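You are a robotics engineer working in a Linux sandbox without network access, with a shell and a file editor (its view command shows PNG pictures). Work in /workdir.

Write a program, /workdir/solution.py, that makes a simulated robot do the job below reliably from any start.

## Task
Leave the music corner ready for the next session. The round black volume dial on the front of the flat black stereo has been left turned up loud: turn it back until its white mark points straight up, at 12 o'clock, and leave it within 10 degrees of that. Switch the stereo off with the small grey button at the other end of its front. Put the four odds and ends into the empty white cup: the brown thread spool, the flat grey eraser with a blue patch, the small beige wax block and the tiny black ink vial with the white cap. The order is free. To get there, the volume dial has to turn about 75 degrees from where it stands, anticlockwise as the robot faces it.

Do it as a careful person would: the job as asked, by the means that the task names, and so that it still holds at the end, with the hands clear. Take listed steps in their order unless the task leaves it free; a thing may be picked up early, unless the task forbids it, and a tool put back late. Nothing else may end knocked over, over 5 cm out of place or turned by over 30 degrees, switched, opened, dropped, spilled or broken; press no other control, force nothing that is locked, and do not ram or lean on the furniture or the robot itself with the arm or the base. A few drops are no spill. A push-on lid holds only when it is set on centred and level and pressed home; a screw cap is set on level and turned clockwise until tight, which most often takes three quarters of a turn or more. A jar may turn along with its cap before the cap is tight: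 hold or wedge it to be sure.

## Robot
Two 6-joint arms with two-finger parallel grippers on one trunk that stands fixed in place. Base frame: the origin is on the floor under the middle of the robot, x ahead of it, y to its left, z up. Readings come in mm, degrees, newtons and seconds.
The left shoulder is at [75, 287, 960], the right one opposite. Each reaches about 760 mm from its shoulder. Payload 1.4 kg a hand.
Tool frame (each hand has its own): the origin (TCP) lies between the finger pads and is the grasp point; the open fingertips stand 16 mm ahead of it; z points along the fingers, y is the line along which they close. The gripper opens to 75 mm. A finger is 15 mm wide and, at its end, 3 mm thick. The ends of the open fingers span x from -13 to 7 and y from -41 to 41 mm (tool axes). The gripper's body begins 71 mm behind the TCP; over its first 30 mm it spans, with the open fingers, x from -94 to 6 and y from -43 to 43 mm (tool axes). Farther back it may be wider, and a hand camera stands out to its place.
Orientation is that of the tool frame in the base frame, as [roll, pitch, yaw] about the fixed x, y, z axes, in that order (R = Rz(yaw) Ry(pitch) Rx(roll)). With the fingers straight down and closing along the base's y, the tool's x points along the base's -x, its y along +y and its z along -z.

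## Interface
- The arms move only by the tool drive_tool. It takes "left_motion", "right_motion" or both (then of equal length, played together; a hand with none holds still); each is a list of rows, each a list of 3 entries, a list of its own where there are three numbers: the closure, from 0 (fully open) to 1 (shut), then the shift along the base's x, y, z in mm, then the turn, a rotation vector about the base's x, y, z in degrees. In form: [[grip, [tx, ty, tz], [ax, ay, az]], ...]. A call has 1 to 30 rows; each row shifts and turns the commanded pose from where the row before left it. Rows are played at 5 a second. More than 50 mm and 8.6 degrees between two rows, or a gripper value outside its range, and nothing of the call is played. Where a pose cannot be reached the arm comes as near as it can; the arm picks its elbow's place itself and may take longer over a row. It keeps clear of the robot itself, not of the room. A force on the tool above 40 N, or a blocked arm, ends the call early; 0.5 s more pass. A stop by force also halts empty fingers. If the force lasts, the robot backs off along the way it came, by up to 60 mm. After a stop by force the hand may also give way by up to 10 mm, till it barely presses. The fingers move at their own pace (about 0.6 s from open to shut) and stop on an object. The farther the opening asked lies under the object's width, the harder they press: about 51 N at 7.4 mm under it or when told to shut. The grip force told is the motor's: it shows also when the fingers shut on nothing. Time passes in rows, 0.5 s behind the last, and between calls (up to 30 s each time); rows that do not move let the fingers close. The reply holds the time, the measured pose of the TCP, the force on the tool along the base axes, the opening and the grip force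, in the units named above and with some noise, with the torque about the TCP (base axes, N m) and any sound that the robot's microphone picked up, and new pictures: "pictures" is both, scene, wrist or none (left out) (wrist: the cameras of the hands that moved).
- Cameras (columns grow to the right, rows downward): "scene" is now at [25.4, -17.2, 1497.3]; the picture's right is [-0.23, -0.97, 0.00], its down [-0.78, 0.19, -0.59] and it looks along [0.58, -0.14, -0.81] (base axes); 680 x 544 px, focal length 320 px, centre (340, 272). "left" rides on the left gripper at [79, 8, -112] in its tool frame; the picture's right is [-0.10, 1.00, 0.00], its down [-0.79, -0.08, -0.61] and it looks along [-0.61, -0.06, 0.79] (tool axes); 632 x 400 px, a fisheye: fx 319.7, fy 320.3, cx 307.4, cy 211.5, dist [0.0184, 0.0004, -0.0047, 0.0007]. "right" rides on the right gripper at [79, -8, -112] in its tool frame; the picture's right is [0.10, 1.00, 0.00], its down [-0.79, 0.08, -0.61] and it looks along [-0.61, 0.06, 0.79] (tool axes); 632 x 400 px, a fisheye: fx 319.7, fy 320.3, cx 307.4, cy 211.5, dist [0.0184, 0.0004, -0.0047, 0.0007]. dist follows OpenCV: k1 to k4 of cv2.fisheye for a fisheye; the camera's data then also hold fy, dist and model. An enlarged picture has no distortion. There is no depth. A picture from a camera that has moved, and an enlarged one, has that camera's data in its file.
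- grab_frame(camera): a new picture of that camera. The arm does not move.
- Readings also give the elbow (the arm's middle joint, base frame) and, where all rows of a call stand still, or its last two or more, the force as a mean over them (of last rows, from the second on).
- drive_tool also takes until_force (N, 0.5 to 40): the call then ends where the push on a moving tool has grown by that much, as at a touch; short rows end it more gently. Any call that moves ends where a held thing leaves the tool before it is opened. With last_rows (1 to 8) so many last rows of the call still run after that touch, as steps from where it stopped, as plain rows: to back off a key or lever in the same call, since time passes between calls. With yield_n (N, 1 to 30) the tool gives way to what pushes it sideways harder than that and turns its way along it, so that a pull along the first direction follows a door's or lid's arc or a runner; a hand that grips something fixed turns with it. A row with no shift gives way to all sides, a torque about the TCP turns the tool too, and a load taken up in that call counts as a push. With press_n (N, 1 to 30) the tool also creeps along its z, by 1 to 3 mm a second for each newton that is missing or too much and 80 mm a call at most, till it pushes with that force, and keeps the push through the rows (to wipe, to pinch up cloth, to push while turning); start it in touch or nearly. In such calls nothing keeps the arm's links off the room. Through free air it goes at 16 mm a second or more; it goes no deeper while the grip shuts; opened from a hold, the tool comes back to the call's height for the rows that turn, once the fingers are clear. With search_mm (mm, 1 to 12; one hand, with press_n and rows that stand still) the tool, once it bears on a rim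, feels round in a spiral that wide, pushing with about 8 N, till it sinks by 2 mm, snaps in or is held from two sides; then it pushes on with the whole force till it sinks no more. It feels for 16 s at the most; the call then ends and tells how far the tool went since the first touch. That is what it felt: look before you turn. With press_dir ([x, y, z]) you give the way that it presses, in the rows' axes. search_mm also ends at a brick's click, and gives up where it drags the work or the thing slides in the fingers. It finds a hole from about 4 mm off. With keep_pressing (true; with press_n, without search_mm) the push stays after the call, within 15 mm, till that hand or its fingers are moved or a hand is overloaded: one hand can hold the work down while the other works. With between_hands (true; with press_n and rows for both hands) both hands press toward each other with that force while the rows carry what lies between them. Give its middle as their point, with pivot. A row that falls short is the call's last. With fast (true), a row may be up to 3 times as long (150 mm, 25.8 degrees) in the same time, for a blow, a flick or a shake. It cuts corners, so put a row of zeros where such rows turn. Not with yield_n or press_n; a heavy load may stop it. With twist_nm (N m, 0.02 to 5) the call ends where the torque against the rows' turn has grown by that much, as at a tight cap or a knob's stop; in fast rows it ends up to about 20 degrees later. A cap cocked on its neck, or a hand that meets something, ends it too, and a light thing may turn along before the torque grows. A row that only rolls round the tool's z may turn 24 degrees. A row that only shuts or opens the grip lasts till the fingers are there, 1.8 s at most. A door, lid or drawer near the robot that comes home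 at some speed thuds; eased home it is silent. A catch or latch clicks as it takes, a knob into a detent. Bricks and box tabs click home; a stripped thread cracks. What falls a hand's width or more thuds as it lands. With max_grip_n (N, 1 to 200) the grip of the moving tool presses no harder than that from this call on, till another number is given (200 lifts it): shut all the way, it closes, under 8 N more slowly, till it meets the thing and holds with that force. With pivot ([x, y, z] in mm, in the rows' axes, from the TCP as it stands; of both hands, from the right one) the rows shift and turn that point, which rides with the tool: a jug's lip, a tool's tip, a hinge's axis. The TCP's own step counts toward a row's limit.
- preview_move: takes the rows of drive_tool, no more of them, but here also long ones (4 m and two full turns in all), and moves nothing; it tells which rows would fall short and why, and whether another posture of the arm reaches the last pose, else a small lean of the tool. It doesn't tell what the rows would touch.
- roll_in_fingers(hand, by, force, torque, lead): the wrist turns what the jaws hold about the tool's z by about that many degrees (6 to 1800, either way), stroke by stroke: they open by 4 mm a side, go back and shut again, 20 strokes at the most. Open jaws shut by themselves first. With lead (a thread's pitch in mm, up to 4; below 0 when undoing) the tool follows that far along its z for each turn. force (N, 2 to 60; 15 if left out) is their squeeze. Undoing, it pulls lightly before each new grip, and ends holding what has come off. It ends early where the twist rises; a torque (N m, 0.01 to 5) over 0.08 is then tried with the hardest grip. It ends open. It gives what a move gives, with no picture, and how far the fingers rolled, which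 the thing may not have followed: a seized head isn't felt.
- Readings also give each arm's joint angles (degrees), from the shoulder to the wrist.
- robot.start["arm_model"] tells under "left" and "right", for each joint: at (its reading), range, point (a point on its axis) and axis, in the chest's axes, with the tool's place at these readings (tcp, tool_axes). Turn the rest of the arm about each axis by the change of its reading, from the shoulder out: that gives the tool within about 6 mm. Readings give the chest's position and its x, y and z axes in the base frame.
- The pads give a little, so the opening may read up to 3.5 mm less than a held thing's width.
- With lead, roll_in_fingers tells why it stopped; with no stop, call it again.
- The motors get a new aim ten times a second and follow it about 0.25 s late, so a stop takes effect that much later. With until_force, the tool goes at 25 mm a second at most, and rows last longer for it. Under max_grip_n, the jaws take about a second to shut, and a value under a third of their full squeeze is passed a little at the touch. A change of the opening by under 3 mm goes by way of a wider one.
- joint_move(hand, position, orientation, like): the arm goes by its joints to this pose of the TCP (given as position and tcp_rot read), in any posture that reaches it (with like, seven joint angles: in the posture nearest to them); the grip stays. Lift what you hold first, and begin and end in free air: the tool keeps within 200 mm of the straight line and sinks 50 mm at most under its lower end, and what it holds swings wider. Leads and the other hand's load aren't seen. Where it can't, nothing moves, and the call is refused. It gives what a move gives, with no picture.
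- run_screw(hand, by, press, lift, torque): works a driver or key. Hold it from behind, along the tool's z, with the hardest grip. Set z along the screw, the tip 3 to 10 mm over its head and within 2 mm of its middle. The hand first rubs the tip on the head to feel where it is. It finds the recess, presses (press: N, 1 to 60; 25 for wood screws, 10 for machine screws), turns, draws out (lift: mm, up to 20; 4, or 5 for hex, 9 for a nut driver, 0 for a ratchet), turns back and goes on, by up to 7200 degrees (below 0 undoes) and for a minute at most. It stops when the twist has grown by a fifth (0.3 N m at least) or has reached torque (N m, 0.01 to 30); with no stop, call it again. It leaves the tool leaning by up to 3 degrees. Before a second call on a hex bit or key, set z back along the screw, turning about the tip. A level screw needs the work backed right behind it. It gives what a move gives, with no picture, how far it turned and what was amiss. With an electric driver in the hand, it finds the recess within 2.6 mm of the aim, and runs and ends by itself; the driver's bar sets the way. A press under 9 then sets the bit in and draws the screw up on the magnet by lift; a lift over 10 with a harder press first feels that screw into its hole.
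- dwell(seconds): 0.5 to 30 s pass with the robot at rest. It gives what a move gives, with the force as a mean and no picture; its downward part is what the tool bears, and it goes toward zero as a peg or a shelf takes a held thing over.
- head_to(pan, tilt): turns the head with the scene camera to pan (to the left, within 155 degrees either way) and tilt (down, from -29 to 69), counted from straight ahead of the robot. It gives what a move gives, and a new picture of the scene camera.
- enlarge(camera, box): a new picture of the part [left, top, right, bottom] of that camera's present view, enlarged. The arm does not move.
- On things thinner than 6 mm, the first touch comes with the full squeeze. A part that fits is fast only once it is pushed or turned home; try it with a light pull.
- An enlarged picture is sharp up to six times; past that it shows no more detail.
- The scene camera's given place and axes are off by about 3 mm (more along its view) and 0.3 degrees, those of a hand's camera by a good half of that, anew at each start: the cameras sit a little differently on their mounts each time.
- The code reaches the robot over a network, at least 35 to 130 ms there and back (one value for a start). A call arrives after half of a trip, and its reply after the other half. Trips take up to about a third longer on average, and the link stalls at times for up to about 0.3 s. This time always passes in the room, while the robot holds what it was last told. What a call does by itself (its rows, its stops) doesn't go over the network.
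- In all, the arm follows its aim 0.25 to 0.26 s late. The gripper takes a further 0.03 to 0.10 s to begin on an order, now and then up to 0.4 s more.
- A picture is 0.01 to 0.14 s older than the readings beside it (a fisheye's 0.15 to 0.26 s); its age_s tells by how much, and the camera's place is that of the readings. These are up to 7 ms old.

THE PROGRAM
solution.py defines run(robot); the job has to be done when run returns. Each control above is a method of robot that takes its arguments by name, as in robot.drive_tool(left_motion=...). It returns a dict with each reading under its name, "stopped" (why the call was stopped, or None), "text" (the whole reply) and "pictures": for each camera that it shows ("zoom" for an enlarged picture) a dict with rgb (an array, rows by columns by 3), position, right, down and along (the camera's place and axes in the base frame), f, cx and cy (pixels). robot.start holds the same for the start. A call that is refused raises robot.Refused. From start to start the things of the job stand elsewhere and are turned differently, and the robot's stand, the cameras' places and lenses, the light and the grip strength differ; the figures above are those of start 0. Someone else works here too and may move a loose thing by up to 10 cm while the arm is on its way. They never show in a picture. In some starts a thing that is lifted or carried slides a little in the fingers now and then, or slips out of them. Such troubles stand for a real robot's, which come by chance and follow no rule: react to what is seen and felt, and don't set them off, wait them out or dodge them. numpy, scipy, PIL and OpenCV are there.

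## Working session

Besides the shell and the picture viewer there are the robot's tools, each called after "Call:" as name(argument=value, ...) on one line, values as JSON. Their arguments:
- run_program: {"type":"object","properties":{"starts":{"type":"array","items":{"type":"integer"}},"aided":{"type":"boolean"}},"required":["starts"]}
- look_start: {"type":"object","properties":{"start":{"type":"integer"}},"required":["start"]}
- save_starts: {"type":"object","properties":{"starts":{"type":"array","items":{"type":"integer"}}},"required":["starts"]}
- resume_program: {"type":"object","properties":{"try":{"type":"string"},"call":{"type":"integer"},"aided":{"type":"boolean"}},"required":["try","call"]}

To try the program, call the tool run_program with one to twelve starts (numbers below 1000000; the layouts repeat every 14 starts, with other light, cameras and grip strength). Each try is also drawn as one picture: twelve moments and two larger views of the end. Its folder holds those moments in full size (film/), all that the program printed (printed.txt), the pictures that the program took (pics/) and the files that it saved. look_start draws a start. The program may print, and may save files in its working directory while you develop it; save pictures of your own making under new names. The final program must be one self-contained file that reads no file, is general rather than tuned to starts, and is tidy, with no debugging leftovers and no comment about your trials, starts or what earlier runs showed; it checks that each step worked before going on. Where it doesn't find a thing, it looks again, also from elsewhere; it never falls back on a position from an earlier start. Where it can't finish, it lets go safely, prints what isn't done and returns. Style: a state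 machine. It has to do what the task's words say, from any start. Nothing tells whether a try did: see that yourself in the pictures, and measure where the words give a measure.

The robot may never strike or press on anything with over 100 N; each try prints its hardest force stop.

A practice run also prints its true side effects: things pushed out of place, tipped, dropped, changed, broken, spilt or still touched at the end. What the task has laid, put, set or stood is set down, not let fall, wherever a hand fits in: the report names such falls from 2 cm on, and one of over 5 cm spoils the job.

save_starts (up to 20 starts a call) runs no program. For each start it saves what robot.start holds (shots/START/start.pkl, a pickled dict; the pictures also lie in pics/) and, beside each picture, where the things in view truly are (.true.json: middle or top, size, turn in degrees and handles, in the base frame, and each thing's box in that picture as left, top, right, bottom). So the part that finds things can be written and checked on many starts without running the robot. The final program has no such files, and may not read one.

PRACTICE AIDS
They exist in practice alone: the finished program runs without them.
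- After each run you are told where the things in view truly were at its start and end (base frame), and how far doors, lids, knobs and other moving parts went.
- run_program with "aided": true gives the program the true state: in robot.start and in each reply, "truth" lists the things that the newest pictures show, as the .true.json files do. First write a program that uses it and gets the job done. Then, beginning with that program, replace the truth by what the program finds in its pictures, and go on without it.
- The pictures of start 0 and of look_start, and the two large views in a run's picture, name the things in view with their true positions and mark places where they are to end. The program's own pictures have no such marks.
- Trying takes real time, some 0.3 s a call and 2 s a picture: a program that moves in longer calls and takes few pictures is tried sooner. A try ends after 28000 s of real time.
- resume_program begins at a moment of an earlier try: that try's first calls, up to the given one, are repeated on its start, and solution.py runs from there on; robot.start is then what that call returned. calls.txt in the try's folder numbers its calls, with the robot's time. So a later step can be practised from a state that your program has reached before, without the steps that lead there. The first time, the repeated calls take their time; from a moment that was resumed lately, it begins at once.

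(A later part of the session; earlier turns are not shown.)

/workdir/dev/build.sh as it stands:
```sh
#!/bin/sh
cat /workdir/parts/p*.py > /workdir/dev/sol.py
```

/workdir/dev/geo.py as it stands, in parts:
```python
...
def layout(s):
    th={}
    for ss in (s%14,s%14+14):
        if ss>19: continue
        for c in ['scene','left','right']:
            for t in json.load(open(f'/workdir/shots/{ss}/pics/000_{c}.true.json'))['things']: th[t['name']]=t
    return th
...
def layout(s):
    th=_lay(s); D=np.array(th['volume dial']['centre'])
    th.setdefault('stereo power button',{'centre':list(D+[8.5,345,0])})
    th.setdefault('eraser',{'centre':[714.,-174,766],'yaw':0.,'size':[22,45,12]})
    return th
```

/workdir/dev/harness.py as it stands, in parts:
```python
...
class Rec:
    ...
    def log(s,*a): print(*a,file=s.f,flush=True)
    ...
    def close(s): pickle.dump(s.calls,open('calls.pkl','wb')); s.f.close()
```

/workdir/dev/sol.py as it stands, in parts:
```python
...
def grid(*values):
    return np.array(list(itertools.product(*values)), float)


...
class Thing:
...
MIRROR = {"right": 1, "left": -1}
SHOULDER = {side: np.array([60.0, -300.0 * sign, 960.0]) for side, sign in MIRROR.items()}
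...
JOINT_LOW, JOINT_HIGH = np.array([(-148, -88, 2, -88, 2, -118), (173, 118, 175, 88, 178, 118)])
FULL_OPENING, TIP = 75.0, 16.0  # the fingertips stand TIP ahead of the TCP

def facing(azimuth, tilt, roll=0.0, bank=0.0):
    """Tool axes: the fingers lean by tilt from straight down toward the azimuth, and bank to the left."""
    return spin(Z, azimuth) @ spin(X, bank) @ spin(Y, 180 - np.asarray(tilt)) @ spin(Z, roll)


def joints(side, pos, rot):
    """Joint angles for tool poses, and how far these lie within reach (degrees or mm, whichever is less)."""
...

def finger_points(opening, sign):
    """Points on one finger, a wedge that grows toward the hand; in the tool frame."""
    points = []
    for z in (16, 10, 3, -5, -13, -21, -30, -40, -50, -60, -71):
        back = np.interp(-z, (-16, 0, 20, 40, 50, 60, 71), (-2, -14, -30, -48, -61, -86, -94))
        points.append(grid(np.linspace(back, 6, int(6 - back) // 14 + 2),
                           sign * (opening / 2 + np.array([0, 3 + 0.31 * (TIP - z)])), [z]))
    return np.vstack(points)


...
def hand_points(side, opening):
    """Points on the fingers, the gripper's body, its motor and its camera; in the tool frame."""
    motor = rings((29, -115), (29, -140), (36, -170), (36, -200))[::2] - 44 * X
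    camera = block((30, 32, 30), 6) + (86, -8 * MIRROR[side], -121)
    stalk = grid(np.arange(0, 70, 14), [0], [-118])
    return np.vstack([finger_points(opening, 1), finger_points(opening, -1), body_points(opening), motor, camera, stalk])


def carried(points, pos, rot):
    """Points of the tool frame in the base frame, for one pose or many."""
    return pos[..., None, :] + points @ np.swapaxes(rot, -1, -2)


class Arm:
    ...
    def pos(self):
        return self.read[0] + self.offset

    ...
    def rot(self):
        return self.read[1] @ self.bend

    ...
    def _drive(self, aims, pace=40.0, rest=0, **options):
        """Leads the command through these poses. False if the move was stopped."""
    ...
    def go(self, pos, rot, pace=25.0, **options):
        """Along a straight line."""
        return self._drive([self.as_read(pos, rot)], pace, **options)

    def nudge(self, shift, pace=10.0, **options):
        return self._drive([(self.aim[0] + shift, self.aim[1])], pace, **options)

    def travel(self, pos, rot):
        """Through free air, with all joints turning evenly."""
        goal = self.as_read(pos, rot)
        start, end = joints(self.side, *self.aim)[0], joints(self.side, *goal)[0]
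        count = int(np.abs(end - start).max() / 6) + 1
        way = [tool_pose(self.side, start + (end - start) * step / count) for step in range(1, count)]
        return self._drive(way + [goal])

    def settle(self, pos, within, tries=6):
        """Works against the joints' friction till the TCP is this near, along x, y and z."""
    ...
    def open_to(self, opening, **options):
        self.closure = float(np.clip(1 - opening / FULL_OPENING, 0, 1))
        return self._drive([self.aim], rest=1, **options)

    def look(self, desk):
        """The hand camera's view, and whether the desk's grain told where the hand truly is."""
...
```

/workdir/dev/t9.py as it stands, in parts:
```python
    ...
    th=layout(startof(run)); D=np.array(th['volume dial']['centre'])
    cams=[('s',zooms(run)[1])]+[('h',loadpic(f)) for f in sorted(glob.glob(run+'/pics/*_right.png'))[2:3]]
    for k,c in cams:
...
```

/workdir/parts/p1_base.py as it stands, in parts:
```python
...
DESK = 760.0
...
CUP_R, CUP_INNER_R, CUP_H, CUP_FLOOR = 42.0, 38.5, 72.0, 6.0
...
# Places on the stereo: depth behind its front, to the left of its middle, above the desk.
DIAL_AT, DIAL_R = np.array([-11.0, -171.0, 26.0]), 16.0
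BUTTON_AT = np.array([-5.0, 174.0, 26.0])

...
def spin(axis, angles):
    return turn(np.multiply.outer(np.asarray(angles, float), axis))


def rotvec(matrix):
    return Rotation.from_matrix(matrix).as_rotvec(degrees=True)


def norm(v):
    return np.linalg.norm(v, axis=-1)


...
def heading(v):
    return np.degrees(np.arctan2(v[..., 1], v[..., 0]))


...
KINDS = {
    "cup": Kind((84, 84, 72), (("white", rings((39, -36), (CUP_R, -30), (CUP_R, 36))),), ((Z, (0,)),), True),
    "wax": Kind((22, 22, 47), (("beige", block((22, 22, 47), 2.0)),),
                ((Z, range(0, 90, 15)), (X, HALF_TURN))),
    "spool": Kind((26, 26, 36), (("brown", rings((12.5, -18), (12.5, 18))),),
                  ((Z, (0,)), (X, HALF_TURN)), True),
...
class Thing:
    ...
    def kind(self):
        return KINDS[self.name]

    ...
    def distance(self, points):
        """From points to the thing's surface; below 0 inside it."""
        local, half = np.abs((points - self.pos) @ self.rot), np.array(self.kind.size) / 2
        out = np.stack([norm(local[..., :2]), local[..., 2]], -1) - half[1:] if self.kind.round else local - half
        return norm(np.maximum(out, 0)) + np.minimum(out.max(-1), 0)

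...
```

View /workdir/dev/o.png

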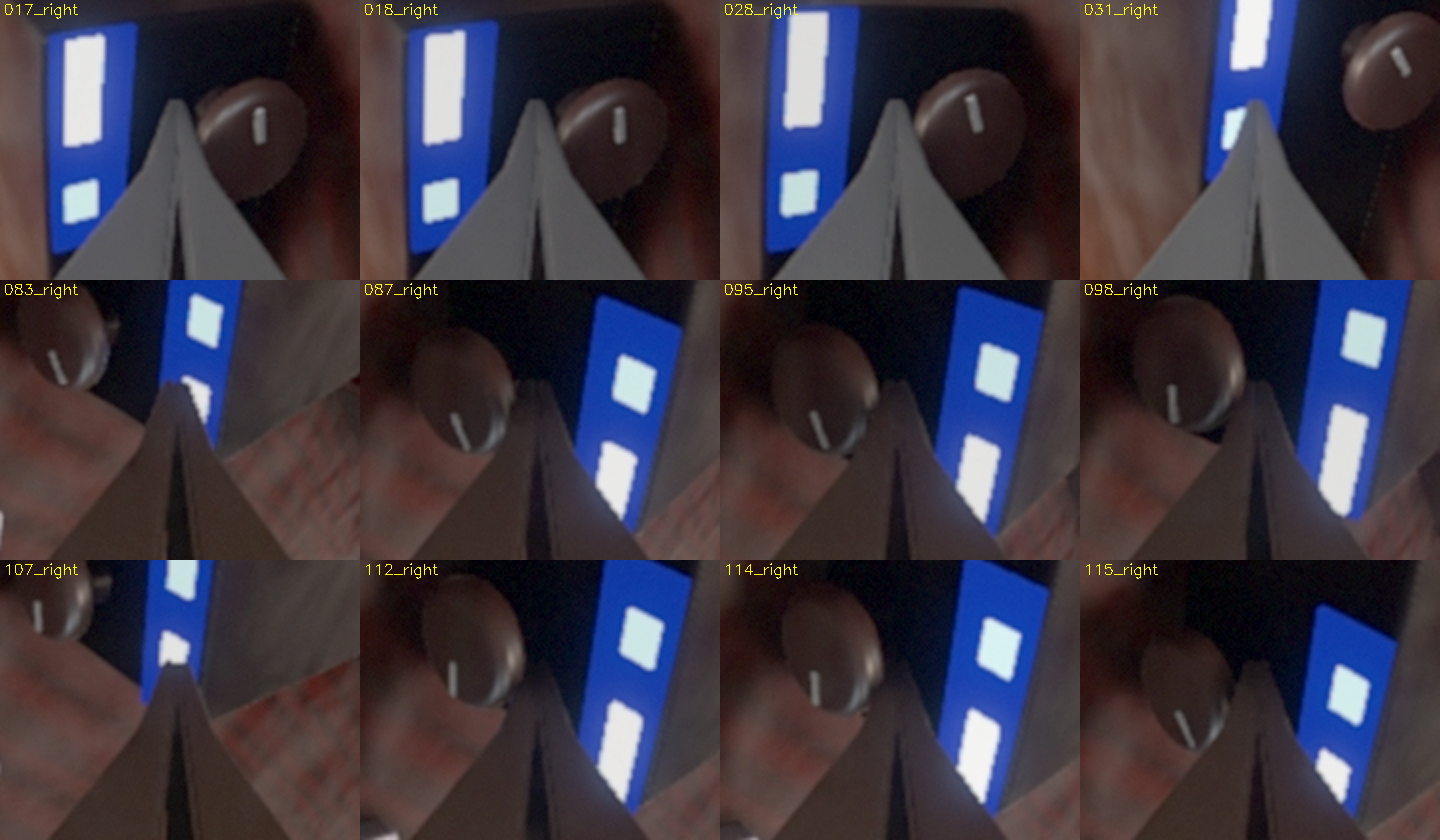

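```bash
cd /workdir; python - <<'E'
s=open('dev/e_common.py').read()
open('dev/e_dial3.py','w').write(s+'''    A.open_to(0); top=dial.pos+[-4,0,11.5]
    now=lambda:robot.truth['volume dial']['now']
    for tilt,roll,press,sgn in ((55,-90,8,1),(55,-90,14,1),(45,-90,8,-1),(45,-90,14,-1),(45,-90,11,1)):
        R=facing(5,tilt,roll); P=top-R@np.array([2,0,16.]); a=R[:,2]
        A.travel(P-60*a+[0,0,40],R); A.look(desk)
        S=P+[0,-5*sgn,0]
        A.go(S-20*a,R); v,ok=A.look(desk); log('=====',tilt,roll,press,'located',ok,rotvec(A.bend),A.offset,'now',now())
        A.go(S-7*a,R); A.settle(S-7*a,[2,1.5,2]); log('miss',A.pos-S+7*a,rotvec(A.rot@R.T))
        A.nudge(7*a); log('touch',A.pos-P,A.reply['right_ft_force'])
        A.nudge(np.array([press,0,0.]),pictures='wrist'); log('pressed',A.pos-P,now(),A.reply['right_ft_force'])
        y0=A.pos[1]; tot=0; line=[]
        for i in range(14):
            A.nudge(np.array([0,3*sgn,0.]),pictures='wrist'); tot+=3*sgn; line.append('%d:%.1f/%.1f/%.0f'%(tot,*(A.pos-P)[1:],now()))
            if abs(A.pos[1]-y0)>13: break
        log(*line)
        A.nudge(np.array([0,A.pos[1]-y0-tot,0.]),pictures='wrist'); log('relaxed',A.pos-P,now())
        A.nudge(np.array([-press,0,0.])-20*a,pictures='wrist'); log('lifted',A.pos-P,now())
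        A.go(P-60*a+[0,0,40],R)
    robot.close()
''')
E
cp dev/e_dial3.py solution.py
```

```text
(no output)
```

Call:
run_program(starts=[1], aided=true)

```text
start 1: the program ran to its end; ended at 128 s after 119 calls; force stops 0; side effects: none; picture: runs/010_start1/film.png
truly, at the start (base frame, mm): thread spool middle [530.0, 7.0, 778.0], turned -45.0 degrees; mixing cup middle [419.0, -93.0, 796.0], turned -135.0 degrees; eraser middle [640.0, -203.0, 766.0], turned 166.0 degrees; wax block middle [445.0, 4.0, 783.0], turned -66.0 degrees; ink vial middle [474.0, -233.0, 777.0], turned -45.0 degrees; volume dial middle [670.0, -118.0, 786.0], turned to 75.0 degrees (shut -120.0, open 120.0); stereo power button middle [679.0, 227.0, 786.0], slid to -0.0 (shut 0.0, open 4.0); craft foam sheet middle [354.0, -269.0, 761.0]; vial cap middle [474.0, -233.0, 793.0], turned -45.0 degrees; craft foam sheet middle [233.0, -389.0, 761.0]
truly, at the end (base frame, mm): thread spool middle [530.0, 7.0, 778.0], turned -45.0 degrees; mixing cup middle [419.0, -93.0, 796.0], turned -135.0 degrees; eraser middle [640.0, -203.0, 766.0], turned 166.0 degrees; wax block middle [445.0, 4.0, 783.0], turned -66.0 degrees; ink vial middle [474.0, -233.0, 777.0], turned -45.0 degrees; volume dial middle [670.0, -118.0, 786.0], turned to -12.4 degrees (shut -120.0, open 120.0); stereo power button middle [679.0, 227.0, 786.0], slid to -0.0 (shut 0.0, open 4.0); vial cap middle [474.0, -233.0, 793.0], turned -45.0 degrees; stereo receiver middle [809.0, 53.0, 796.0], turned -90.0 degrees; craft foam sheet middle [354.0, -269.0, 761.0]; blank pulpboard coaster middle [449.0, -421.0, 761.0], turned -40.0 degrees; paste jar middle [714.0, -530.0, 899.0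], turned -17.0 degrees; paint bottle middle [653.0, -538.0, 944.0], turned -17.0 degrees; gesso jar middle [723.0, -523.0, 960.0], turned -17.0 degrees; jar lid middle [714.0, -530.0, 925.0], turned -17.0 degrees; pastel tin middle [1027.0, -144.0, 986.0], turned -45.0 degrees
truly, parts that move: volume dial turns from -120 (shut) to 120 (open) degrees: 75 at the start, -23.5 to 75 on the way, -12.4 at the end; stereo power button slides from 0 (shut) to 4 (open) mm: -0 at the start, -0 to -0 on the way, -0 at the end; left hutch drawer slides from 0 (shut) to 130 (open) mm: 0 at the start, 0 to 0 on the way, 0 at the end
```

```bash
cd /workdir; grep -v '^  #' runs/010_start1/log.txt; ls runs/010_start1/pics | grep png | tr '\n' ' ' | sed 's/_right.png//g'
```

```text
dial [ 674.1 -115.   786. ] btn [683.7 232.  786. ] true [670.0, -118.0, 786.0]
===== 55 -90 8 located True [-0.5 -1.5  5.1] [ 0.3 -7.2 -5.5] now 75.0
miss [-1.5 -0.4  0.7] [0.2 0.2 0.1]
touch [-3.7 -6.   3. ] [-14.4, -4.3, 5.8]
pressed [-3.3 -5.5  3.2] 73.9 [-19.5, -5.6, 7.7]
3:-4.7/3.2/74 6:-4.3/3.5/73 9:-4.1/3.3/73 12:-3.7/3.5/73 15:-0.5/3.7/62 18:-0.0/3.6/62 21:0.8/3.8/59 24:3.5/3.7/48 27:19.9/-1.9/8
relaxed [ 7.5 20.4 -0.6] 8.3
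lifted [-15.4  14.5  -1.7] 7.0
===== 55 -90 14 located True [-0.6 -1.3  5.1] [ 0.2 -7.1 -5.6] now 7.0
miss [0.3 0.5 0.4] [ 0.   0.2 -0.1]
touch [-1.1 -3.8  5.4] [-10.4, -3.1, 5.1]
pressed [11.9 -4.8  2.1] 11.2 [-9.4, -2.5, 3.5]
3:-4.5/2.2/11 6:-3.7/2.1/11 9:-2.5/2.3/11 12:-1.0/2.6/11 15:-0.0/2.0/11 18:1.1/2.1/11 21:1.6/2.3/11 24:1.9/2.5/10 27:2.2/2.5/10 30:2.8/2.2/10 33:3.3/2.2/9 36:3.6/2.2/8 39:4.5/2.3/6 42:5.0/2.7/6
relaxed [12.  -1.5  2.2] 7.2
lifted [-14.6  -2.3  -0.6] 8.1
===== 45 -90 8 located True [-0.6 -1.1  5.4] [-0.9 -6.8 -5.2] now 8.1
miss [-0.5 -0.1 -0.1] [-0.2  0.2 -0.2]
touch [-3.8  5.4  3.7] [-13.1, -4.4, 4.4]
pressed [-3.   8.3  2.6] -7.4 [-15.7, -4.8, 4.4]
-3:1.8/10.9/-11 -6:1.6/10.4/-11 -9:1.2/9.4/-11 -12:-6.9/4.5/-11
relaxed [10.9 -9.   1. ] -10.9
lifted [-10.4 -15.1   3.2] -8.4
===== 45 -90 14 located True [-0.7 -1.   5.4] [ 0.1 -8.7 -5.1] now -8.4
miss [-0.8 -0.4  0.7] [ 0.  -0.  -0.1]
touch [-0.4  5.   5.2] [-7.8, -3.2, 2.0]
pressed [12.7  5.3  1.6] -13.1 [-12.9, -5.0, 2.0]
-3:5.1/1.9/-13 -6:3.6/0.4/-13 -9:2.7/0.1/-13 -12:2.2/0.4/-12 -15:1.8/-0.0/-12 -18:1.4/-0.0/-11 -21:1.1/-0.0/-11 -24:0.0/-0.0/-8 -27:-5.8/0.6/10 -30:-7.8/0.5/17
relaxed [12.6 -9.1  0.3] 20.3
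lifted [-12.4 -13.3   4.8] 26.4
===== 45 -90 11 located True [-0.6 -1.   5.4] [-0.6 -7.  -4.8] now 26.4
miss [-0.2 -0.4  0.1] [-0.2  0.1 -0.4]
touch [-3.6 -5.6  3.6] [-11.9, -3.6, 5.6]
pressed [-2.1 -5.5  3.5] 26.4 [-20.9, -5.3, 7.7]
3:-4.7/3.6/26 6:-4.4/3.6/26 9:-3.9/3.7/26 12:-3.4/3.8/26 15:-3.0/3.8/25 18:-1.7/4.2/21 21:8.9/4.6/-23
relaxed [11.6 15.6  7.5] -23.5
lifted [-11.5   7.3   3. ] -12.4
000_left.png 000 000_scene.png 003_scene.png 004_zoom.png 005_zoom.png 006_zoom.png 007_zoom.png 012 015 020 022 023 024 025 026 027 028 030 031 032 033 038 042 046 047 049 050 051 052 053 054 055 057 058 059 060 061 062 063 065 070 073 079 080 081 082 084 085 086 091 095 099 100 102 103 104 105 106 107 108 110 111 112 113 118 122 127 129 130 131 132 133 134 135 136 138 
```

```bash
cd /workdir
python - <<'E'
s=open('dev/e_common.py').read()
open('dev/e_dial4.py','w').write(s+'''    now=lambda:robot.truth['volume dial']['now']
    for az,tilt,roll,sgn in ((0,50,0,1),(0,55,-30,1),(0,55,-55,1),(0,55,-90,-1),(35,55,40,-1),(20,55,75,1),(10,45,80,1)):
        R=facing(az,tilt,roll); a=R[:,2]
        A.open_to(50)
        tips=np.vstack([finger_points(30,s) for s in (1,-1)]); tips=tips[tips[:,2]>5]
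        czs=np.arange(4,16,0.5); cz=next((c for c in czs if case.distance(carried(tips,dial.pos-R@[0,0,c],R)).min()>1.5),16)
        P=dial.pos-R@[0,0,cz]
        A.travel(P-60*a+[0,0,50],R); A.look(desk)
        A.go(P-30*a,R); v,ok=A.look(desk); log('=====',az,tilt,roll,'skew %.0f'%np.degrees(np.arcsin(abs(R[0,1]))),'cz',cz,'located',ok,rotvec(A.bend),A.offset,'now',now())
        A.go(P-14*a,R); A.settle(P-14*a,[2,2,2]); A.go(P,R) if 0 else A.nudge(P-A.pos); A.settle(P,[1.5,2.5,2.5],3); log('miss',A.pos-P,rotvec(A.rot@R.T),A.reply['right_ft_force'])
        A.open_to(0,max_grip_n=20,pictures='wrist'); log('shut',A.opening,A.reply['right_grasp_force'],A.pos-P,now(),A.reply['right_ft_force'])
        r0=A.rot; c=dial.pos-A.offset; line=[]
        for i in range(3):
            T=spin(X,-9*sgn); A._drive([(c+T@(A.aim[0]-c),T@A.aim[1])],pictures='wrist'); line.append('%.1f/%.1f w%.1f'%(rotvec(A.rot@r0.T)[0],now(),A.opening))
        log(*line,A.reply['right_ft_force'],A.reply['right_moment'])
        A.open_to(50,pictures='wrist'); log('opened',A.pos-P,now())
        A.nudge(-40*A.rot[:,2],pictures='wrist'); log('back',now())
        A.go(P-60*a+[0,0,50],R)
    robot.close()
''')
E
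cp dev/e_dial4.py solution.py
```

```text
(no output)
```

Call:
run_program(starts=[1], aided=true)

```text
start 1: the program ran to its end; ended at 203 s after 152 calls; force stops 2, the hardest at 40 N; side effects: none; picture: runs/011_start1/film.png
truly, at the start (base frame, mm): thread spool middle [530.0, 7.0, 778.0], turned -45.0 degrees; mixing cup middle [419.0, -93.0, 796.0], turned -135.0 degrees; eraser middle [640.0, -203.0, 766.0], turned 166.0 degrees; wax block middle [445.0, 4.0, 783.0], turned -66.0 degrees; ink vial middle [474.0, -233.0, 777.0], turned -45.0 degrees; volume dial middle [670.0, -118.0, 786.0], turned to 75.0 degrees (shut -120.0, open 120.0); stereo power button middle [679.0, 227.0, 786.0], slid to -0.0 (shut 0.0, open 4.0); craft foam sheet middle [354.0, -269.0, 761.0]; vial cap middle [474.0, -233.0, 793.0], turned -45.0 degrees; craft foam sheet middle [233.0, -389.0, 761.0]
truly, at the end (base frame, mm): thread spool middle [530.0, 7.0, 778.0], turned -45.0 degrees; mixing cup middle [419.0, -93.0, 796.0], turned -135.0 degrees; eraser middle [637.0, -211.0, 766.0], turned 168.0 degrees; wax block middle [445.0, 4.0, 783.0], turned -66.0 degrees; ink vial middle [474.0, -233.0, 777.0], turned -45.0 degrees; volume dial middle [670.0, -115.0, 786.0], turned to -62.6 degrees (shut -120.0, open 120.0); stereo power button middle [680.0, 230.0, 786.0], slid to -0.0 (shut 0.0, open 4.0); vial cap middle [474.0, -233.0, 793.0], turned -45.0 degrees; stereo receiver middle [809.0, 56.0, 796.0], turned -90.0 degrees; craft foam sheet middle [354.0, -269.0, 761.0]; blank pulpboard coaster middle [449.0, -421.0, 761.0], turned -40.0 degrees; paste jar middle [714.0, -530.0, 899.0], turned -17.0 degrees; paint bottle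 middle [653.0, -538.0, 944.0], turned -17.0 degrees; jar lid middle [714.0, -530.0, 925.0], turned -17.0 degrees; gesso jar middle [723.0, -523.0, 960.0], turned -17.0 degrees; jar lid middle [723.0, -523.0, 981.0], turned -17.0 degrees
truly, parts that move: volume dial turns from -120 (shut) to 120 (open) degrees: 75 at the start, -62.6 to 75 on the way, -62.6 at the end; stereo power button slides from 0 (shut) to 4 (open) mm: -0 at the start, -0 to -0 on the way, -0 at the end; left hutch drawer slides from 0 (shut) to 130 (open) mm: 0 at the start, 0 to 0 on the way, 0 at the end
```

```bash
cd /workdir; grep -v '^  #' runs/011_start1/log.txt; ls runs/011_start1/pics | grep png | tr '\n' ' ' | sed 's/_right.png//g'
```

```text
dial [ 674.3 -114.9  786. ] btn [683.6 232.1 786. ] true [670.0, -118.0, 786.0]
===== 0 50 0 skew 0 cz 5.0 located True [-1.4  0.4  5.6] [-0.2 -2.6 -3.9] now 75.0
miss [-4.4 -1.6 -2.6] [-1.4  3.4 -0.1] [-15.3, -3.5, 4.5]
shut 31.3 15.9 [-4.2 -2.7 -3. ] 74.9 [2.0, 3.0, 6.5]
-8.9/68.0 w31.2 -18.3/60.0 w31.4 -27.8/51.1 w31.4 [0.8, 4.7, 3.5] [0.11, 0.22, -0.19]
opened [-6.3 -3.1  1.7] 51.0
back 51.0
===== 0 55 -30 skew 17 cz 11.5 located True [-1.4 -0.4  5.3] [-1.4 -1.8 -6. ] now 51.0
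miss [-4.8  1.   3.3] [-4.1  3.2 -1.7] [-24.4, -3.6, 13.1]
shut 30.0 16.3 [-1.3 -1.4 -0.6] 50.6 [-16.7, -0.3, 10.2]
-7.2/45.7 w29.9 -17.3/39.9 w30.0 -26.8/34.5 w30.0 [-26.9, -5.4, 10.1] [0.29, 0.05, 0.07]
opened [-2.9 -0.6  0.2] 34.3
back 34.3
===== 0 55 -55 skew 28 cz 15.0 located True [-1.3 -1.   5.2] [-0.1 -3.9 -6.7] now 34.3
miss [-1.4 -0.5  1.2] [-0.1 -0.2 -0.1] [-14.6, -5.1, 5.1]
shut 26.8 15.6 [ 1.9 -1.2  2.3] 30.8 [-7.7, -3.2, 3.9]
-7.8/7.8 w24.5 -17.2/-1.6 w24.4 -26.3/-10.9 w24.5 [-8.6, -4.3, 5.9] [0.06, 0.28, 0.12]
opened [-3.7  9.7 -1.1] -10.9
back -10.9
===== 0 55 -90 skew 35 cz 16 located True [-0.6 -1.4  5. ] [ 0.2 -6.8 -5.7] now -10.9
miss [-1.1 -0.   2.5] [-1.6 -0.2 -1.6] [-19.6, -5.8, 8.7]
shut 26.3 15.7 [ 5.1  3.8 -2. ] -10.9 [-6.6, -2.4, 4.2]
7.5/-5.2 w26.3 15.7/1.4 w25.9 24.7/9.0 w26.1 [-2.1, 1.3, 4.5] [-0.31, 0.32, 0.17]
opened [ 2.1  2.6 -5.7] 9.0
back 9.1
===== 35 55 40 skew 8 cz 7.0 located True [-1.2  0.1  5.9] [-3.4 -3.9  1.7] now 9.1
miss [-1.4  0.2 -2. ] [-0.   0.6 -0.1] [-8.0, -2.1, 2.3]
shut 31.4 15.6 [-0.2 -1.1 -3.4] 8.1 [-0.1, -0.4, 1.7]
7.9/15.9 w31.4 17.1/25.0 w31.4 25.8/33.5 w31.0 [-9.6, -1.0, 5.9] [-1.07, 0.71, -0.14]
opened [-0.5  2.3  4.5] 22.1
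back -8.4
===== 20 55 75 skew 26 cz 14.5 located True [-0.5  1.3  5.7] [-1.1 -2.4  3.9] now -8.4
miss [-9.8  2.7 -3.4] [0.8 6.8 5.7] [-22.4, -6.4, 8.4]
shut 27.8 16.7 [-4.7  5.6 -2.5] -8.4 [-10.5, -2.8, 5.1]
-6.5/-14.4 w27.8 -16.7/-24.2 w27.8 -27.0/-33.5 w27.8 [-14.1, -4.0, 5.3] [0.19, 0.15, -0.23]
opened [-10.    5.7  -3.2] -33.9
back -33.9
===== 10 45 80 skew 41 cz 16 located True [-0.2  1.8  5.7] [0.2 0.6 3.8] now -33.9
miss [-14.4   2.2  -2.8] [-1.9 12.9  5. ] [-15.1, -2.3, 2.6]
shut 18.1 16.1 [-4.2  5.   4.8] -29.4 [5.3, 2.8, 3.3]
-8.2/-37.7 w18.0 -17.4/-47.0 w18.1 -26.7/-56.3 w18.3 [-17.0, -3.2, 3.8] [0.15, 0.16, -0.38]
opened [-15.    4.1   2.5] -61.8
back -62.6
000_left.png 000 000_scene.png 003_scene.png 004_zoom.png 005_zoom.png 006_zoom.png 007_zoom.png 012 015 025 026 027 029 030 031 037 041 049 050 052 053 054 055 062 065 070 071 073 074 075 076 082 086 095 097 098 099 100 102 108 111 119 120 122 123 124 125 131 134 143 145 146 147 148 149 155 158 171 172 174 175 176 177 
```

```bash
cd /workdir
grep -B3 -A1 -i 'force\b\|stopped\|N on' runs/011_start1/log.txt | cut -c1-150 | head -20
cd dev; cat > d2.py <<'E'
import geo, numpy as np
from sol import *
np.set_printoptions(precision=1,suppress=True,linewidth=200)
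H=hand_points('right',40); H=H[H[:,2]<-15]
G=grid(range(-50,66,4),range(26,76,3),range(-110,111,8)); R0=facing(G[:,0],G[:,1],G[:,2])
skew=np.degrees(np.arcsin(abs(R0[:,0,1]))); off=np.degrees(np.arccos(R0[:,0,2]))
k=(skew<43)&(off<68); G,R0,skew,off=G[k],R0[k],skew[k],off[k]
cz=10+skew*0.15
for s in (0,2,3,4,6,7,8,9,10,12,13):
    th=geo.layout(s); D=np.array(th['volume dial']['centre'])+[-1.5,0,0]; C=th['mixing cup']['centre']
    cup=Thing('cup',np.array(C),np.eye(3)); case=Thing('case',D+[140,171,10],np.eye(3))
    reach=np.min([joints('right',D-(spin(X,ph)@R0)[...,2]*cz[:,None],spin(X,ph)@R0)[1] for ph in (-9,9)],0)
    k=reach>4; gap=np.full(k.sum(),99.)
    for ph,back in ((-9,0),(0,0),(9,0),(9,20),(-9,20)):
        R=spin(X,ph)@R0[k]; P=D-R[...,2]*(cz[k,None]+back); W=carried(H,P,R)
        gap=np.minimum(gap,np.min([cup.distance(W).min(-1),case.distance(W).min(-1),W[...,2].min(-1)-760],0))
    out=[]
    for sk in (12,20,28,36,43):
        v=np.where((skew[k]<sk),np.minimum(gap,25)-0.02*off[k],-99); i=v.argmax()
        out.append(f'{G[k][i].astype(int)} o{off[k][i]:.0f} g{gap[i]:.0f}')
    print(s,(C[:2]-D[:2]).astype(int),*out,sep=' | ')
E
time python d2.py
```

```text
  #114 r n1 g0.33 d[11.5  4.9 -8.5] -> [ 652.6 -122.   802.6] w49.8 G0.1 F[-12.   -2.9   3.7] 
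  #115 r n1 g0.33 d[ 0.7  1.2 -3.3] -> [ 652.6 -121.6  802.1] w50.0 G0.1 F[-9.7 -3.3  3.9] 
  #116 r n1 g0.33 d[ 0.7  0.9 -2.9] -> [ 652.4 -120.6  800.4] w50.0 G0.0 F[-10.8  -3.4   3.5] 
  #117 r n2 g0.33 d[ 11.8   4.  -10. ] -> [ 651.1 -117.   794.3] w49.9 G0.0 F[ 1.5 -0.1  0.4] stopped in row 2 (right hand): the force on the tool pas
  #118 r n1 g0.33 d[ 8.   0.4 -3.1] -> [ 653.1 -117.5  793.9] w49.7 G0.0 F[-14.5  -2.4   3.9] 
--
  #139 r n1 g0.33 d[ 3.1 -0.   3.2] -> [ 649.3 -118.9  799.5] w49.7 G0.0 F[-16.   -3.8   3.2] 
  #140 r n1 g0.33 d[ 3.1 -0.2  3.2] -> [ 649.2 -118.5  800.4] w49.7 G0.1 F[-13.5  -2.5   1.3] 
  #141 r n1 g0.33 d[ 3.1 -0.5  2.4] -> [ 649.3 -118.1  800.6] w49.7 G0.1 F[-12.7  -2.4   2.1] 
  #142 r n2 g0.33 d[13.6  0.7 -7. ] -> [ 646.8 -112.2  788.7] w49.9 G0.1 F[ 0.3  0.6 -0.4] stopped in row 2 (right hand): the force on the tool passed
  #143 r n1 g0.33 d[ 8.  -4.2  3.9] -> [ 648.  -113.7  791.1] w49.7 G0.1 F[-9.9 -0.5  0.9] 
0 | [-148  -43] | [-6 56 10] o34 g5 | [-14  53   2] o39 g9 | [-14  53   2] o39 g9 | [-10  56 -94] o35 g9 | [-14  53 -94] o39 g11
2 | [-167   36] | [34 56 42] o47 g11 | [  6  53 -14] o37 g12 | [  6  53 -14] o37 g12 | [  6  53 -14] o37 g12 | [ 26  56 -46] o42 g12
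3 | [-204   84] | [14 56 34] o36 g16 | [14 56 34] o36 g16 | [  2  59 -46] o31 g16 | [ 10  56 -62] o35 g18 | [ 14  56 -62] o36 g19
4 | [-136  -16] | [62 65 66] o65 g-0 | [58 59 50] o63 g7 | [58 59 50] o63 g7 | [-18  53 -86] o41 g8 | [ -6  41 -62] o49 g8
6 | [-182   55] | [22 56 34] o40 g14 | [22 56 34] o40 g14 | [  6  56 -38] o34 g15 | [ 10  56 -46] o35 g17 | [-6 53 82] o37 g18
7 | [-154   14] | [46 59 50] o53 g9 | [46 59 50] o53 g9 | [  2  47 -38] o43 g9 | [  2  47 -38] o43 g9 | [  2  47 -38] o43 g9
8 | [-123   11] | [46 59 50] o53 g9 | [46 59 50] o53 g9 | [46 59 50] o53 g9 | [46 59 50] o53 g9 | [46 59 50] o53 g9
9 | [-143  -30] | [-26  53 -22] o44 g-2 | [-18  53   2] o41 g7 | [-18  53   2] o41 g7 | [-14  53 -86] o39 g9 | [-14  53 -86] o39 g9
10 | [-146   16] | [42 68 58] o46 g-2 | [14 56 -6] o36 g3 | [14 56 -6] o36 g3 | [30 53 98] o46 g5 | [22 53 98] o42 g8
12 | [-149  -19] | [ 6 65 42] o26 g-12 | [-14  56  10] o36 g2 | [-10  44  26] o47 g6 | [ -2  47 -62] o43 g9 | [ -2  44 -62] o46 g10
13 | [-155  -27] | [62 65 66] o65 g-1 | [-14  53  10] o39 g8 | [-6 50 26] o40 g9 | [-14  53 -86] o39 g10 | [  6  47 -54] o43 g11
real	1m8.568s
user	0m32.660s
sys	0m35.856s
```

```bash
cd /workdir
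cat > parts/p5_plan.py <<'E'

# ---------------------------------------------------------------- choosing poses

TRAVEL_Z = DESK + CUP_H + 25   # the hand and its load travel above this
RIGHT_LIMIT = -470.0           # the rack stands beyond this y
PAD = np.array([-2.0, 0.0, 6.0])  # the middle of the hold, in the tool frame
STROKE = 18.0                  # the dial is turned by this much at a time


@dataclass
class Pose:
    pos: np.ndarray
    rot: np.ndarray
    opening: float
    gap: float = 0.0  # to the nearest obstacle


def clearance(points, pos, rot, obstacles):
    """For each pose, the least distance from these points of the tool to the desk, the rack or an obstacle."""
    gaps = []
    for first in range(0, len(pos), 200):
        cloud = carried(points, pos[first:first + 200], rot[first:first + 200])
        each = [cloud[..., 2] - DESK, cloud[..., 1] - RIGHT_LIMIT] + [thing.distance(cloud) for thing in obstacles]
        gaps.append(np.min(each, (0, 2)))
    return np.concatenate(gaps or [[]])


def lifted(pos, rot, hanging=TIP):
    """The place straight above at which the fingers, with what hangs below them, and the camera can travel."""
    camera = (rot @ (CAMERA_AT))[..., 2] - 20
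    height = np.maximum(TRAVEL_Z + np.maximum(hanging, -camera), pos[..., 2])
    return pos * (1, 1, 0) + height[..., None] * Z


def plan_pick(arm, thing, obstacles):
    """A grasp from above that closes on two opposite sides; None if there is none."""
    ways = grid(range(-70, 101, 5), range(12, 65, 4))
    rot = facing(*ways.T)
    closing = np.abs(rot[..., 1] @ thing.rot)
    if thing.kind.round:
        askew, width = np.degrees(np.arcsin(closing[:, 2].clip(0, 1))), np.full(len(rot), thing.kind.size[0])
    else:
        askew, width = np.degrees(np.arccos(closing.max(1).clip(0, 1))), np.array(thing.kind.size)[closing.argmax(1)]
    if thing.name == "vial":
        hold = thing.pos - (0 if thing.rot[2, 2] > 0.7 else 8) * thing.rot[:, 2]
    else:
        hold = thing.pos + max(0.0, thing.pos[2] - DESK - 9) * Z
    pos = hold - rot @ PAD
    lowest = carried(finger_points(0, 1), pos, rot)[..., 2].min(1)
    pos[:, 2] += np.maximum(DESK + 2 - lowest, 0)
    reach = np.minimum(arm.reach(pos - 8 * Z, rot), arm.reach(lifted(pos, rot, 45), rot))
    best, least = None, np.inf
    for span in np.unique(width):
        for spare in (28, 16):
            chosen = np.flatnonzero((reach > 4) & (askew < 16) & (width == span))
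            points = hand_points(arm.side, span + spare)
            gap = np.minimum(clearance(points[points[:, 2] < -15], pos[chosen], rot[chosen], obstacles),
                             clearance(points[points[:, 2] > -15], pos[chosen] + 12 * Z, rot[chosen], []))
            for other in obstacles:
                gap = np.minimum(gap, other.distance(carried(points[points[:, 2] > -15], pos[chosen], rot[chosen])).min(1))
            outward = heading(thing.pos - SHOULDER[arm.side])
            cost = (-np.minimum(gap, 14) - 0.5 * np.minimum(reach[chosen], 14) + 0.25 * askew[chosen] + 0.25 * span
                    - 0.2 * spare + 0.12 * abs(ways[chosen, 1] - 30) + 0.02 * abs(ways[chosen, 0] - outward))
            cost[gap < 2] = np.inf
            if len(cost) and cost.min() < least:
                k = cost.argmin()
                best, least = Pose(pos[chosen[k]], rot[chosen[k]], span + spare, gap[k]), cost[k]
    return best


def plan_place(arm, load, width, cup, taken, obstacles, last):
    """Where to let go in the cup: low, beside the spots taken and, unless it is the last, leaving room.

    The load is given in the tool frame. Gives the pose and how far the load is above the cup's floor there."""
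    ways = grid(range(-30, 91, 10), range(14, 55, 4), [0], range(-20, 21, 10))
    ways[:, 0] += heading(cup.pos - SHOULDER[arm.side]) - 30
    rot = facing(*ways.T)
    foot = load.points @ rot.mT
    foot = (load.pos @ rot.mT) * (1, 1, 0) + foot[..., 2].min(1)[:, None] * Z
    middle = cup.pos * (1, 1, 0) + (DESK + CUP_FLOOR) * Z
    keep = np.minimum(arm.reach(middle - foot, rot), arm.reach(lifted(middle - foot, rot, 45), rot)) > 0
    ways, rot, foot = ways[keep], rot[keep], foot[keep]
    opening = width + 7
    fingers = np.vstack([finger_points(opening, sign, np.arange(TIP, -56, -4))[1::2] for sign in (1, -1)])
    hand, body = carried(fingers, -foot, rot), carried(load.points, -foot, rot)
    lean = np.degrees(np.arccos(np.abs((rot @ load.rot)[:, 2]).max(1).clip(0, 1)))
    options = []
    for spot in grid(np.arange(-24, 25, 4), np.arange(-24, 25, 4), [0]):
        outside = norm((hand + spot)[..., :2]) > CUP_INNER_R - 2
        above = np.maximum(np.where(outside, CUP_H - CUP_FLOOR - hand[..., 2], 0).max(1), 0)
        wall = CUP_INNER_R - norm((body + spot)[..., :2]).max(1)
        room = np.full(len(rot), 8.0)
        for other, radius, height in taken:
            beside = norm((body + spot - other)[..., :2]).min(1) - radius
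            room = np.minimum(room, np.minimum(beside, norm(spot - other) - radius - 8))
            over = norm((hand + spot - other)[..., :2]) < radius + 1
            above = np.maximum(above, np.where(over, height - hand[..., 2], 0).max(1))
        cost = (0.2 * above + 0.8 * np.maximum(above - 12, 0) - 1.5 * np.minimum(room, 5) - 2 * np.minimum(wall, 4)
                + 0.2 * lean + 0.02 * abs(ways[:, 3]) - (0 if last else 1.2 * norm(spot)))
        options += [(cost[k], k, spot, above[k]) for k in np.argsort(cost)[:12] if wall[k] > 2]
    points = hand_points(arm.side, opening)
    points = points[points[:, 2] < -65]
    for _, k, spot, above in sorted(options, key=lambda option: option[0]):
        pos = middle + spot + above * Z - foot[k]
        gap = clearance(points, pos[None], rot[k][None], [cup, *obstacles])[0]
        if gap > 8 and min(arm.reach(pos - 8 * Z, rot[k]), arm.reach(lifted(pos, rot[k], 45), rot[k])) > 4:
            return Pose(pos, rot[k], opening, gap), spot, above
    return None


def plan_pinch(arm, dial, obstacles):
    """A hold on the dial's rim, at the middle of a stroke; None if there is none."""
    axis = dial.rot[:, 0]
    rot = dial.rot @ facing(*grid(range(-40, 61, 4), range(32, 72, 3), range(-110, 111, 8)).T)
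    askew, off_axis = np.degrees(np.arcsin(abs(rot[..., 1] @ axis))), np.degrees(np.arccos(rot[..., 2] @ axis))
    keep = (askew < 42) & (off_axis < 60)
    rot, askew, off_axis = rot[keep], askew[keep], off_axis[keep]
    width = 2 * np.hypot(DIAL_R * np.cos(np.radians(askew)), 5.5 * np.sin(np.radians(askew)))
    ahead = (np.maximum(7 * rot[..., 0] @ axis, -5 * rot[..., 0] @ axis) + (width / 2 + 3) * np.sin(np.radians(askew)))
    past = np.minimum((DIAL_NECK - 1 - ahead) / (rot[..., 2] @ axis), 8)  # of the fingertips beyond the dial's middle
    back = rot @ X + rot[..., 2] * (TIP - past)[:, None]
    ends = [spin(axis, angle) for angle in (-STROKE / 2, STROKE / 2)]
    reach = np.min([arm.reach(dial.pos - back @ end.T, end @ rot) for end in ends]
                   + [arm.reach(lifted(dial.pos - back, rot), rot)], 0)
    keep = reach > 4
    rot, back, width, reach = rot[keep], back[keep], width[keep], reach[keep]
    points = hand_points(arm.side, 40)
    points = points[points[:, 2] < -15]
    gap = np.min([clearance(points, dial.pos - (back + out * rot[..., 2]) @ end.T, end @ rot, obstacles)
                  for end, out in ((ends[0], 0), (ends[1], 0), (np.eye(3), 22))], 0)
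    cost = -np.minimum(gap, 14) - 0.3 * np.minimum(reach, 12) + 0.12 * askew[keep] + 0.06 * off_axis[keep]
    if not len(cost):
        return None
    k = cost.argmin()
    return Pose(dial.pos - back[k], rot[k], width[k] + 12, gap[k]) if gap[k] > 1 else None


def plan_press(arm, button, obstacles):
    """The shut fingertips on the button, the hand on its side with its camera toward the desk."""
    ways = grid(range(-20, 21, 5), range(55, 76, 3), [-90 * MIRROR[arm.side]])
    rot = button.rot @ facing(*ways.T)
    pos = button.pos - 3 * button.rot[:, 0] - rot @ (1, 0, TIP)
    points = hand_points(arm.side, 0)
    gap = clearance(points[points[:, 2] < -15], pos, rot, obstacles)
    reach = np.minimum(arm.reach(pos + 12 * button.rot[:, 0], rot), arm.reach(lifted(pos, rot), rot))
    k = (-np.minimum(gap, 16) - np.minimum(reach, 14) + 0.1 * abs(ways[:, 0]) - 0.2 * ways[:, 1]).argmin()
    return Pose(pos[k], rot[k], 0.0, gap[k]) if min(gap[k], reach[k]) > 3 else None

E
python - <<'E'
s=open('/workdir/parts/p4_arm.py').read()
s=s.replace('''def finger_points(opening, sign):''','''def finger_points(opening, sign, levels=(16, 10, 3, -5, -13, -21, -30, -40, -50, -60, -71)):''')
s=s.replace("    for z in (16, 10, 3, -5, -13, -21, -30, -40, -50, -60, -71):","    for z in levels:")
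s=s.replace("(-2, -14, -30, -48, -61, -86, -94))","(-4, -14, -30, -48, -61, -86, -94))")
s=s.replace("+ (86, -8 * MIRROR[side], -121)","+ CAMERA_AT - 8 * MIRROR[side] * Y")
s=s.replace("FULL_OPENING, TIP =","CAMERA_AT = np.array([86.0, 0.0, -121.0])  # the middle of its housing, in the tool frame\nFULL_OPENING, TIP =")
open('/workdir/parts/p4_arm.py','w').write(s)
s=open('/workdir/parts/p1_base.py').read()
s=s.replace("DIAL_AT, DIAL_R = np.array([-11.0, -171.0, 26.0]), 16.0","DIAL_NECK, DIAL_R = 10.0, 16.0  # from the middle of the dial's head to the stereo's front; its radius\nDIAL_AT = np.array([-DIAL_NECK, -171.0, 26.0])")
s=s.replace("BUTTON_AT = np.array([-5.0, 174.0, 26.0])","BUTTON_AT = np.array([-3.0, 174.0, 26.0])")
open('/workdir/parts/p1_base.py','w').write(s)
E
dev/build.sh; cd dev; cat > pl.py <<'E'
import geo, numpy as np, time, sys
from sol import *
np.set_printoptions(precision=0,suppress=True,linewidth=200)
NM={'cup':'mixing cup','wax':'wax block','spool':'thread spool','vial':'ink vial','eraser':'eraser'}
class Fake(Arm):
    def __init__(s,side): s.side=side; s.bend=np.eye(3); s.offset=np.zeros(3)
A,L=Fake('right'),Fake('left')
def ang(R): return np.array([heading(np.cross(R[:,1],Z)),np.degrees(np.arccos(-R[2,2])),np.degrees(np.arcsin(R[2,1]))]).astype(int)
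def world(s):
    th=geo.layout(s); D=np.array(th['volume dial']['centre'])+[-1.3,0,0]
    T={n:Thing(n,np.array([*th[NM[n]]['centre'][:2],DESK+KINDS[n].size[2]/2]),spin(Z,th[NM[n]]['yaw'] if n in('wax','eraser') else 0)) for n in NM}
    for n,o in (('dial',[0,0,0]),('case',[140,171,10]),('button',[8,345,0])): T[n]=Thing(n,D+o,np.eye(3))
    return T
if __name__=='__main__':
  for s in range(14):
    T=world(s); taken=[]; line=f'{s:2d} '; t0=time.time()
    for n in sys.argv[1].split(','):
        t=T.pop(n); p=plan_pick(A,t,list(T.values()))
        if p is None: line+=f'|{n} NONE'; continue
        load=Thing(n,p.rot.T@(t.pos-p.pos),p.rot.T@t.rot); w=26 if n=='spool' else 45 if p.opening>60 else 22
        r=plan_place(A,load,w,T['cup'],taken,[x for k,x in T.items() if k!='cup'],n=='eraser')
        line+=f'|{n[:2]}{ang(p.rot)[:2]}w{p.opening:.0f} g{p.gap:.0f}'
        if r is None: line+=' NOPLACE'; continue
        q,spot,above=r; taken.append((spot,{'wax':14,'spool':13,'vial':11}.get(n,20),t.kind.size[2]))
        line+=f'>{ang(q.rot)} r{norm(spot):.0f} f{above:.0f}'
    t1=time.time(); p=plan_pinch(A,T['dial'],[T['cup'],T['case']]); b=plan_press(L,T['button'],[T['cup'],T['case']])
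    print(line,f'{t1-t0:.1f}s', '' if len(sys.argv)<3 else (p and (ang(p.rot),round(p.gap),round(p.opening)), b and (ang(b.rot),round(b.gap)), round(time.time()-t1,1)))
E
python pl.py vial,spool,wax,eraser d
```

```text
 0 |vi[19 32]w50 g15>[11 42  0] r20 f17|sp[29 31]w54 g26>[21 14  0] r13 f17|wa[-34  27]w50 g37>[-48  30   0] r20 f11|eraser NONE 9.8s ((array([ 84,  53, -52]), 14, 38), (array([-89,  67,  66]), 16), 2.1)
 1 |vi[ 9 27]w50 g18>[89 42  0] r20 f17|sp[ 9 27]w54 g20>[-30  38   0] r18 f12|wa[25 15]w50 g15>[-10  17 -10] r14 f11|er[-14  35]w73 g14>[39 25  0] r6 f41 12.7s ((array([  0,  56, -18]), 15, 44), (array([-89,  67,  66]), 16), 1.3)
 2 |vi[ 9 27]w50 g18>[46 34  0] r17 f14|sp[50 27]w54 g12>[-33  38   0] r20 f15|wa[14 27]w50 g37>[16 17  0] r16 f12|er[34 27]w50 g14>[16 17  0] r0 f27 9.8s ((array([11, 53, -4]), 13, 43), (array([-89,  67,  66]), 16), 1.2)
 3 |vi[ 9 27]w50 g18>[79 38  0] r20 f18|spool NONE|wa[50 27]w50 g28>[-30  34   0] r20 f5|er[35 43]w50 g14>[89 24 -9] r9 f14 4.8s ((array([-4, 56, 27]), 14, 44), (array([-89,  67,  66]), 16), 0.7)
 4 |vi[ 9 27]w50 g18>[79 38  0] r20 f18|sp[34 27]w54 g26>[-30  38   0] r18 f12|wa[ 5 27]w50 g37>[ 9 14  0] r16 f11|er[-25  27]w50 g4>[39 14  0] r4 f28 9.5s ((array([ 46,  41, -32]), 12, 38), (array([-89,  67,  66]), 16), 1.2)
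 5 |vi[ 5 27]w50 g18>[45 34  0] r17 f14|sp[45 31]w54 g8>[-34  38   0] r20 f15|wa[55 27]w50 g33>[15 18  0] r16 f12|er[ 9 27]w73 g14>[-4 22  0] r4 f40 9.6s ((array([ 0, 52, -4]), 14, 44), (array([-89,  67,  66]), 16), 1.2)
 6 |vi[ 9 27]w50 g16>[45 34  0] r17 f14|spool NONE|wa[-5 27]w50 g33>[-14  35 -10] r16 f11|er[70 40]w50 g14>[85 24 -9] r8 f14 4.9s ((array([ 0, 58, 34]), 12, 44), (array([-89,  67,  66]), 16), 0.7)
 7 |vi[55 31]w50 g16>[78 42  0] r20 f17|sp[ 5 31]w54 g17>[-21  38   0] r18 f13|wa[-15  31]w50 g15>[ 8 18  0] r16 f12|er[19 48]w73 g14>[-11  20  10] r4 f37 9.6s ((array([19, 52, -4]), 11, 42), (array([-89,  67,  66]), 16), 1.1)
 8 |vi[-9 27]w50 g16>[43 34  0] r17 f14|sp[25 40]w54 g15>[-36  45   0] r20 f17|wa[40 27]w50 g37>[13 25  0] r16 f19|er[ 9 48]w73 g14>[-6 29  0] r4 f40 6.9s ((array([12, 58, 41]), 9, 44), (array([-89,  67,  66]), 16), 1.0)
 9 |vi[ 9 27]w50 g15>[78 38  0] r20 f18|sp[34 27]w54 g26>[-41  34   0] r17 f11|wa[14 27]w50 g37>[-21  20 -10] r16 f11|er[19 32]w73 g14>[-11  14   0] r0 f37 10.2s ((array([ 80,  52, -52]), 12, 39), (array([-89,  67,  66]), 16), 1.3)
10 |vi[ 9 27]w50 g18>[10 38  0] r20 f18|sp[ 9 43]w54 g14>[80 45  0] r20 f21|wa[-9 27]w50 g37>[50 24 -9] r16 f14|er[-19  48]w73 g14>[70 27 -9] r4 f39 7.0s ((array([-69,  50,  49]), 12, 38), (array([-89,  67,  66]), 16), 0.7)
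11 |vi[ 5 27]w50 g18>[45 34  0] r17 f14|sp[19 27]w54 g14>[-34  35 -10] r20 f18|wa[-5 27]w50 g18>[ 5 20 10] r16 f13|er[25 31]w50 g14>[25 17 10] r13 f22 10.6s ((array([  4,  56, -18]), 15, 44), (array([-89,  67,  66]), 16), 1.2)
12 |vi[ 5 27]w50 g18>[-45  34   0] r17 f14|sp[29 31]w54 g26>[74 34  0] r16 f12|wa[70 27]w50 g31>[24 22  0] r22 f25|er[-50  31]w50 g14>[14 14  0] r4 f27 9.9s ((array([ 53,  47, -43]), 12, 39), (array([-89,  67,  66]), 16), 1.2)
13 |vi[ 9 31]w50 g14>[78 42  0] r20 f17|sp[34 27]w54 g26>[-31  38   0] r18 f12|wa[-14  27]w50 g37>[-21  20 -10] r16 f11|er[ 9 27]w50 g14>[18 21  0] r4 f29 10.8s ((array([ 71,  53, -52]), 13, 39), (array([-89,  67,  66]), 16), 1.3)
```

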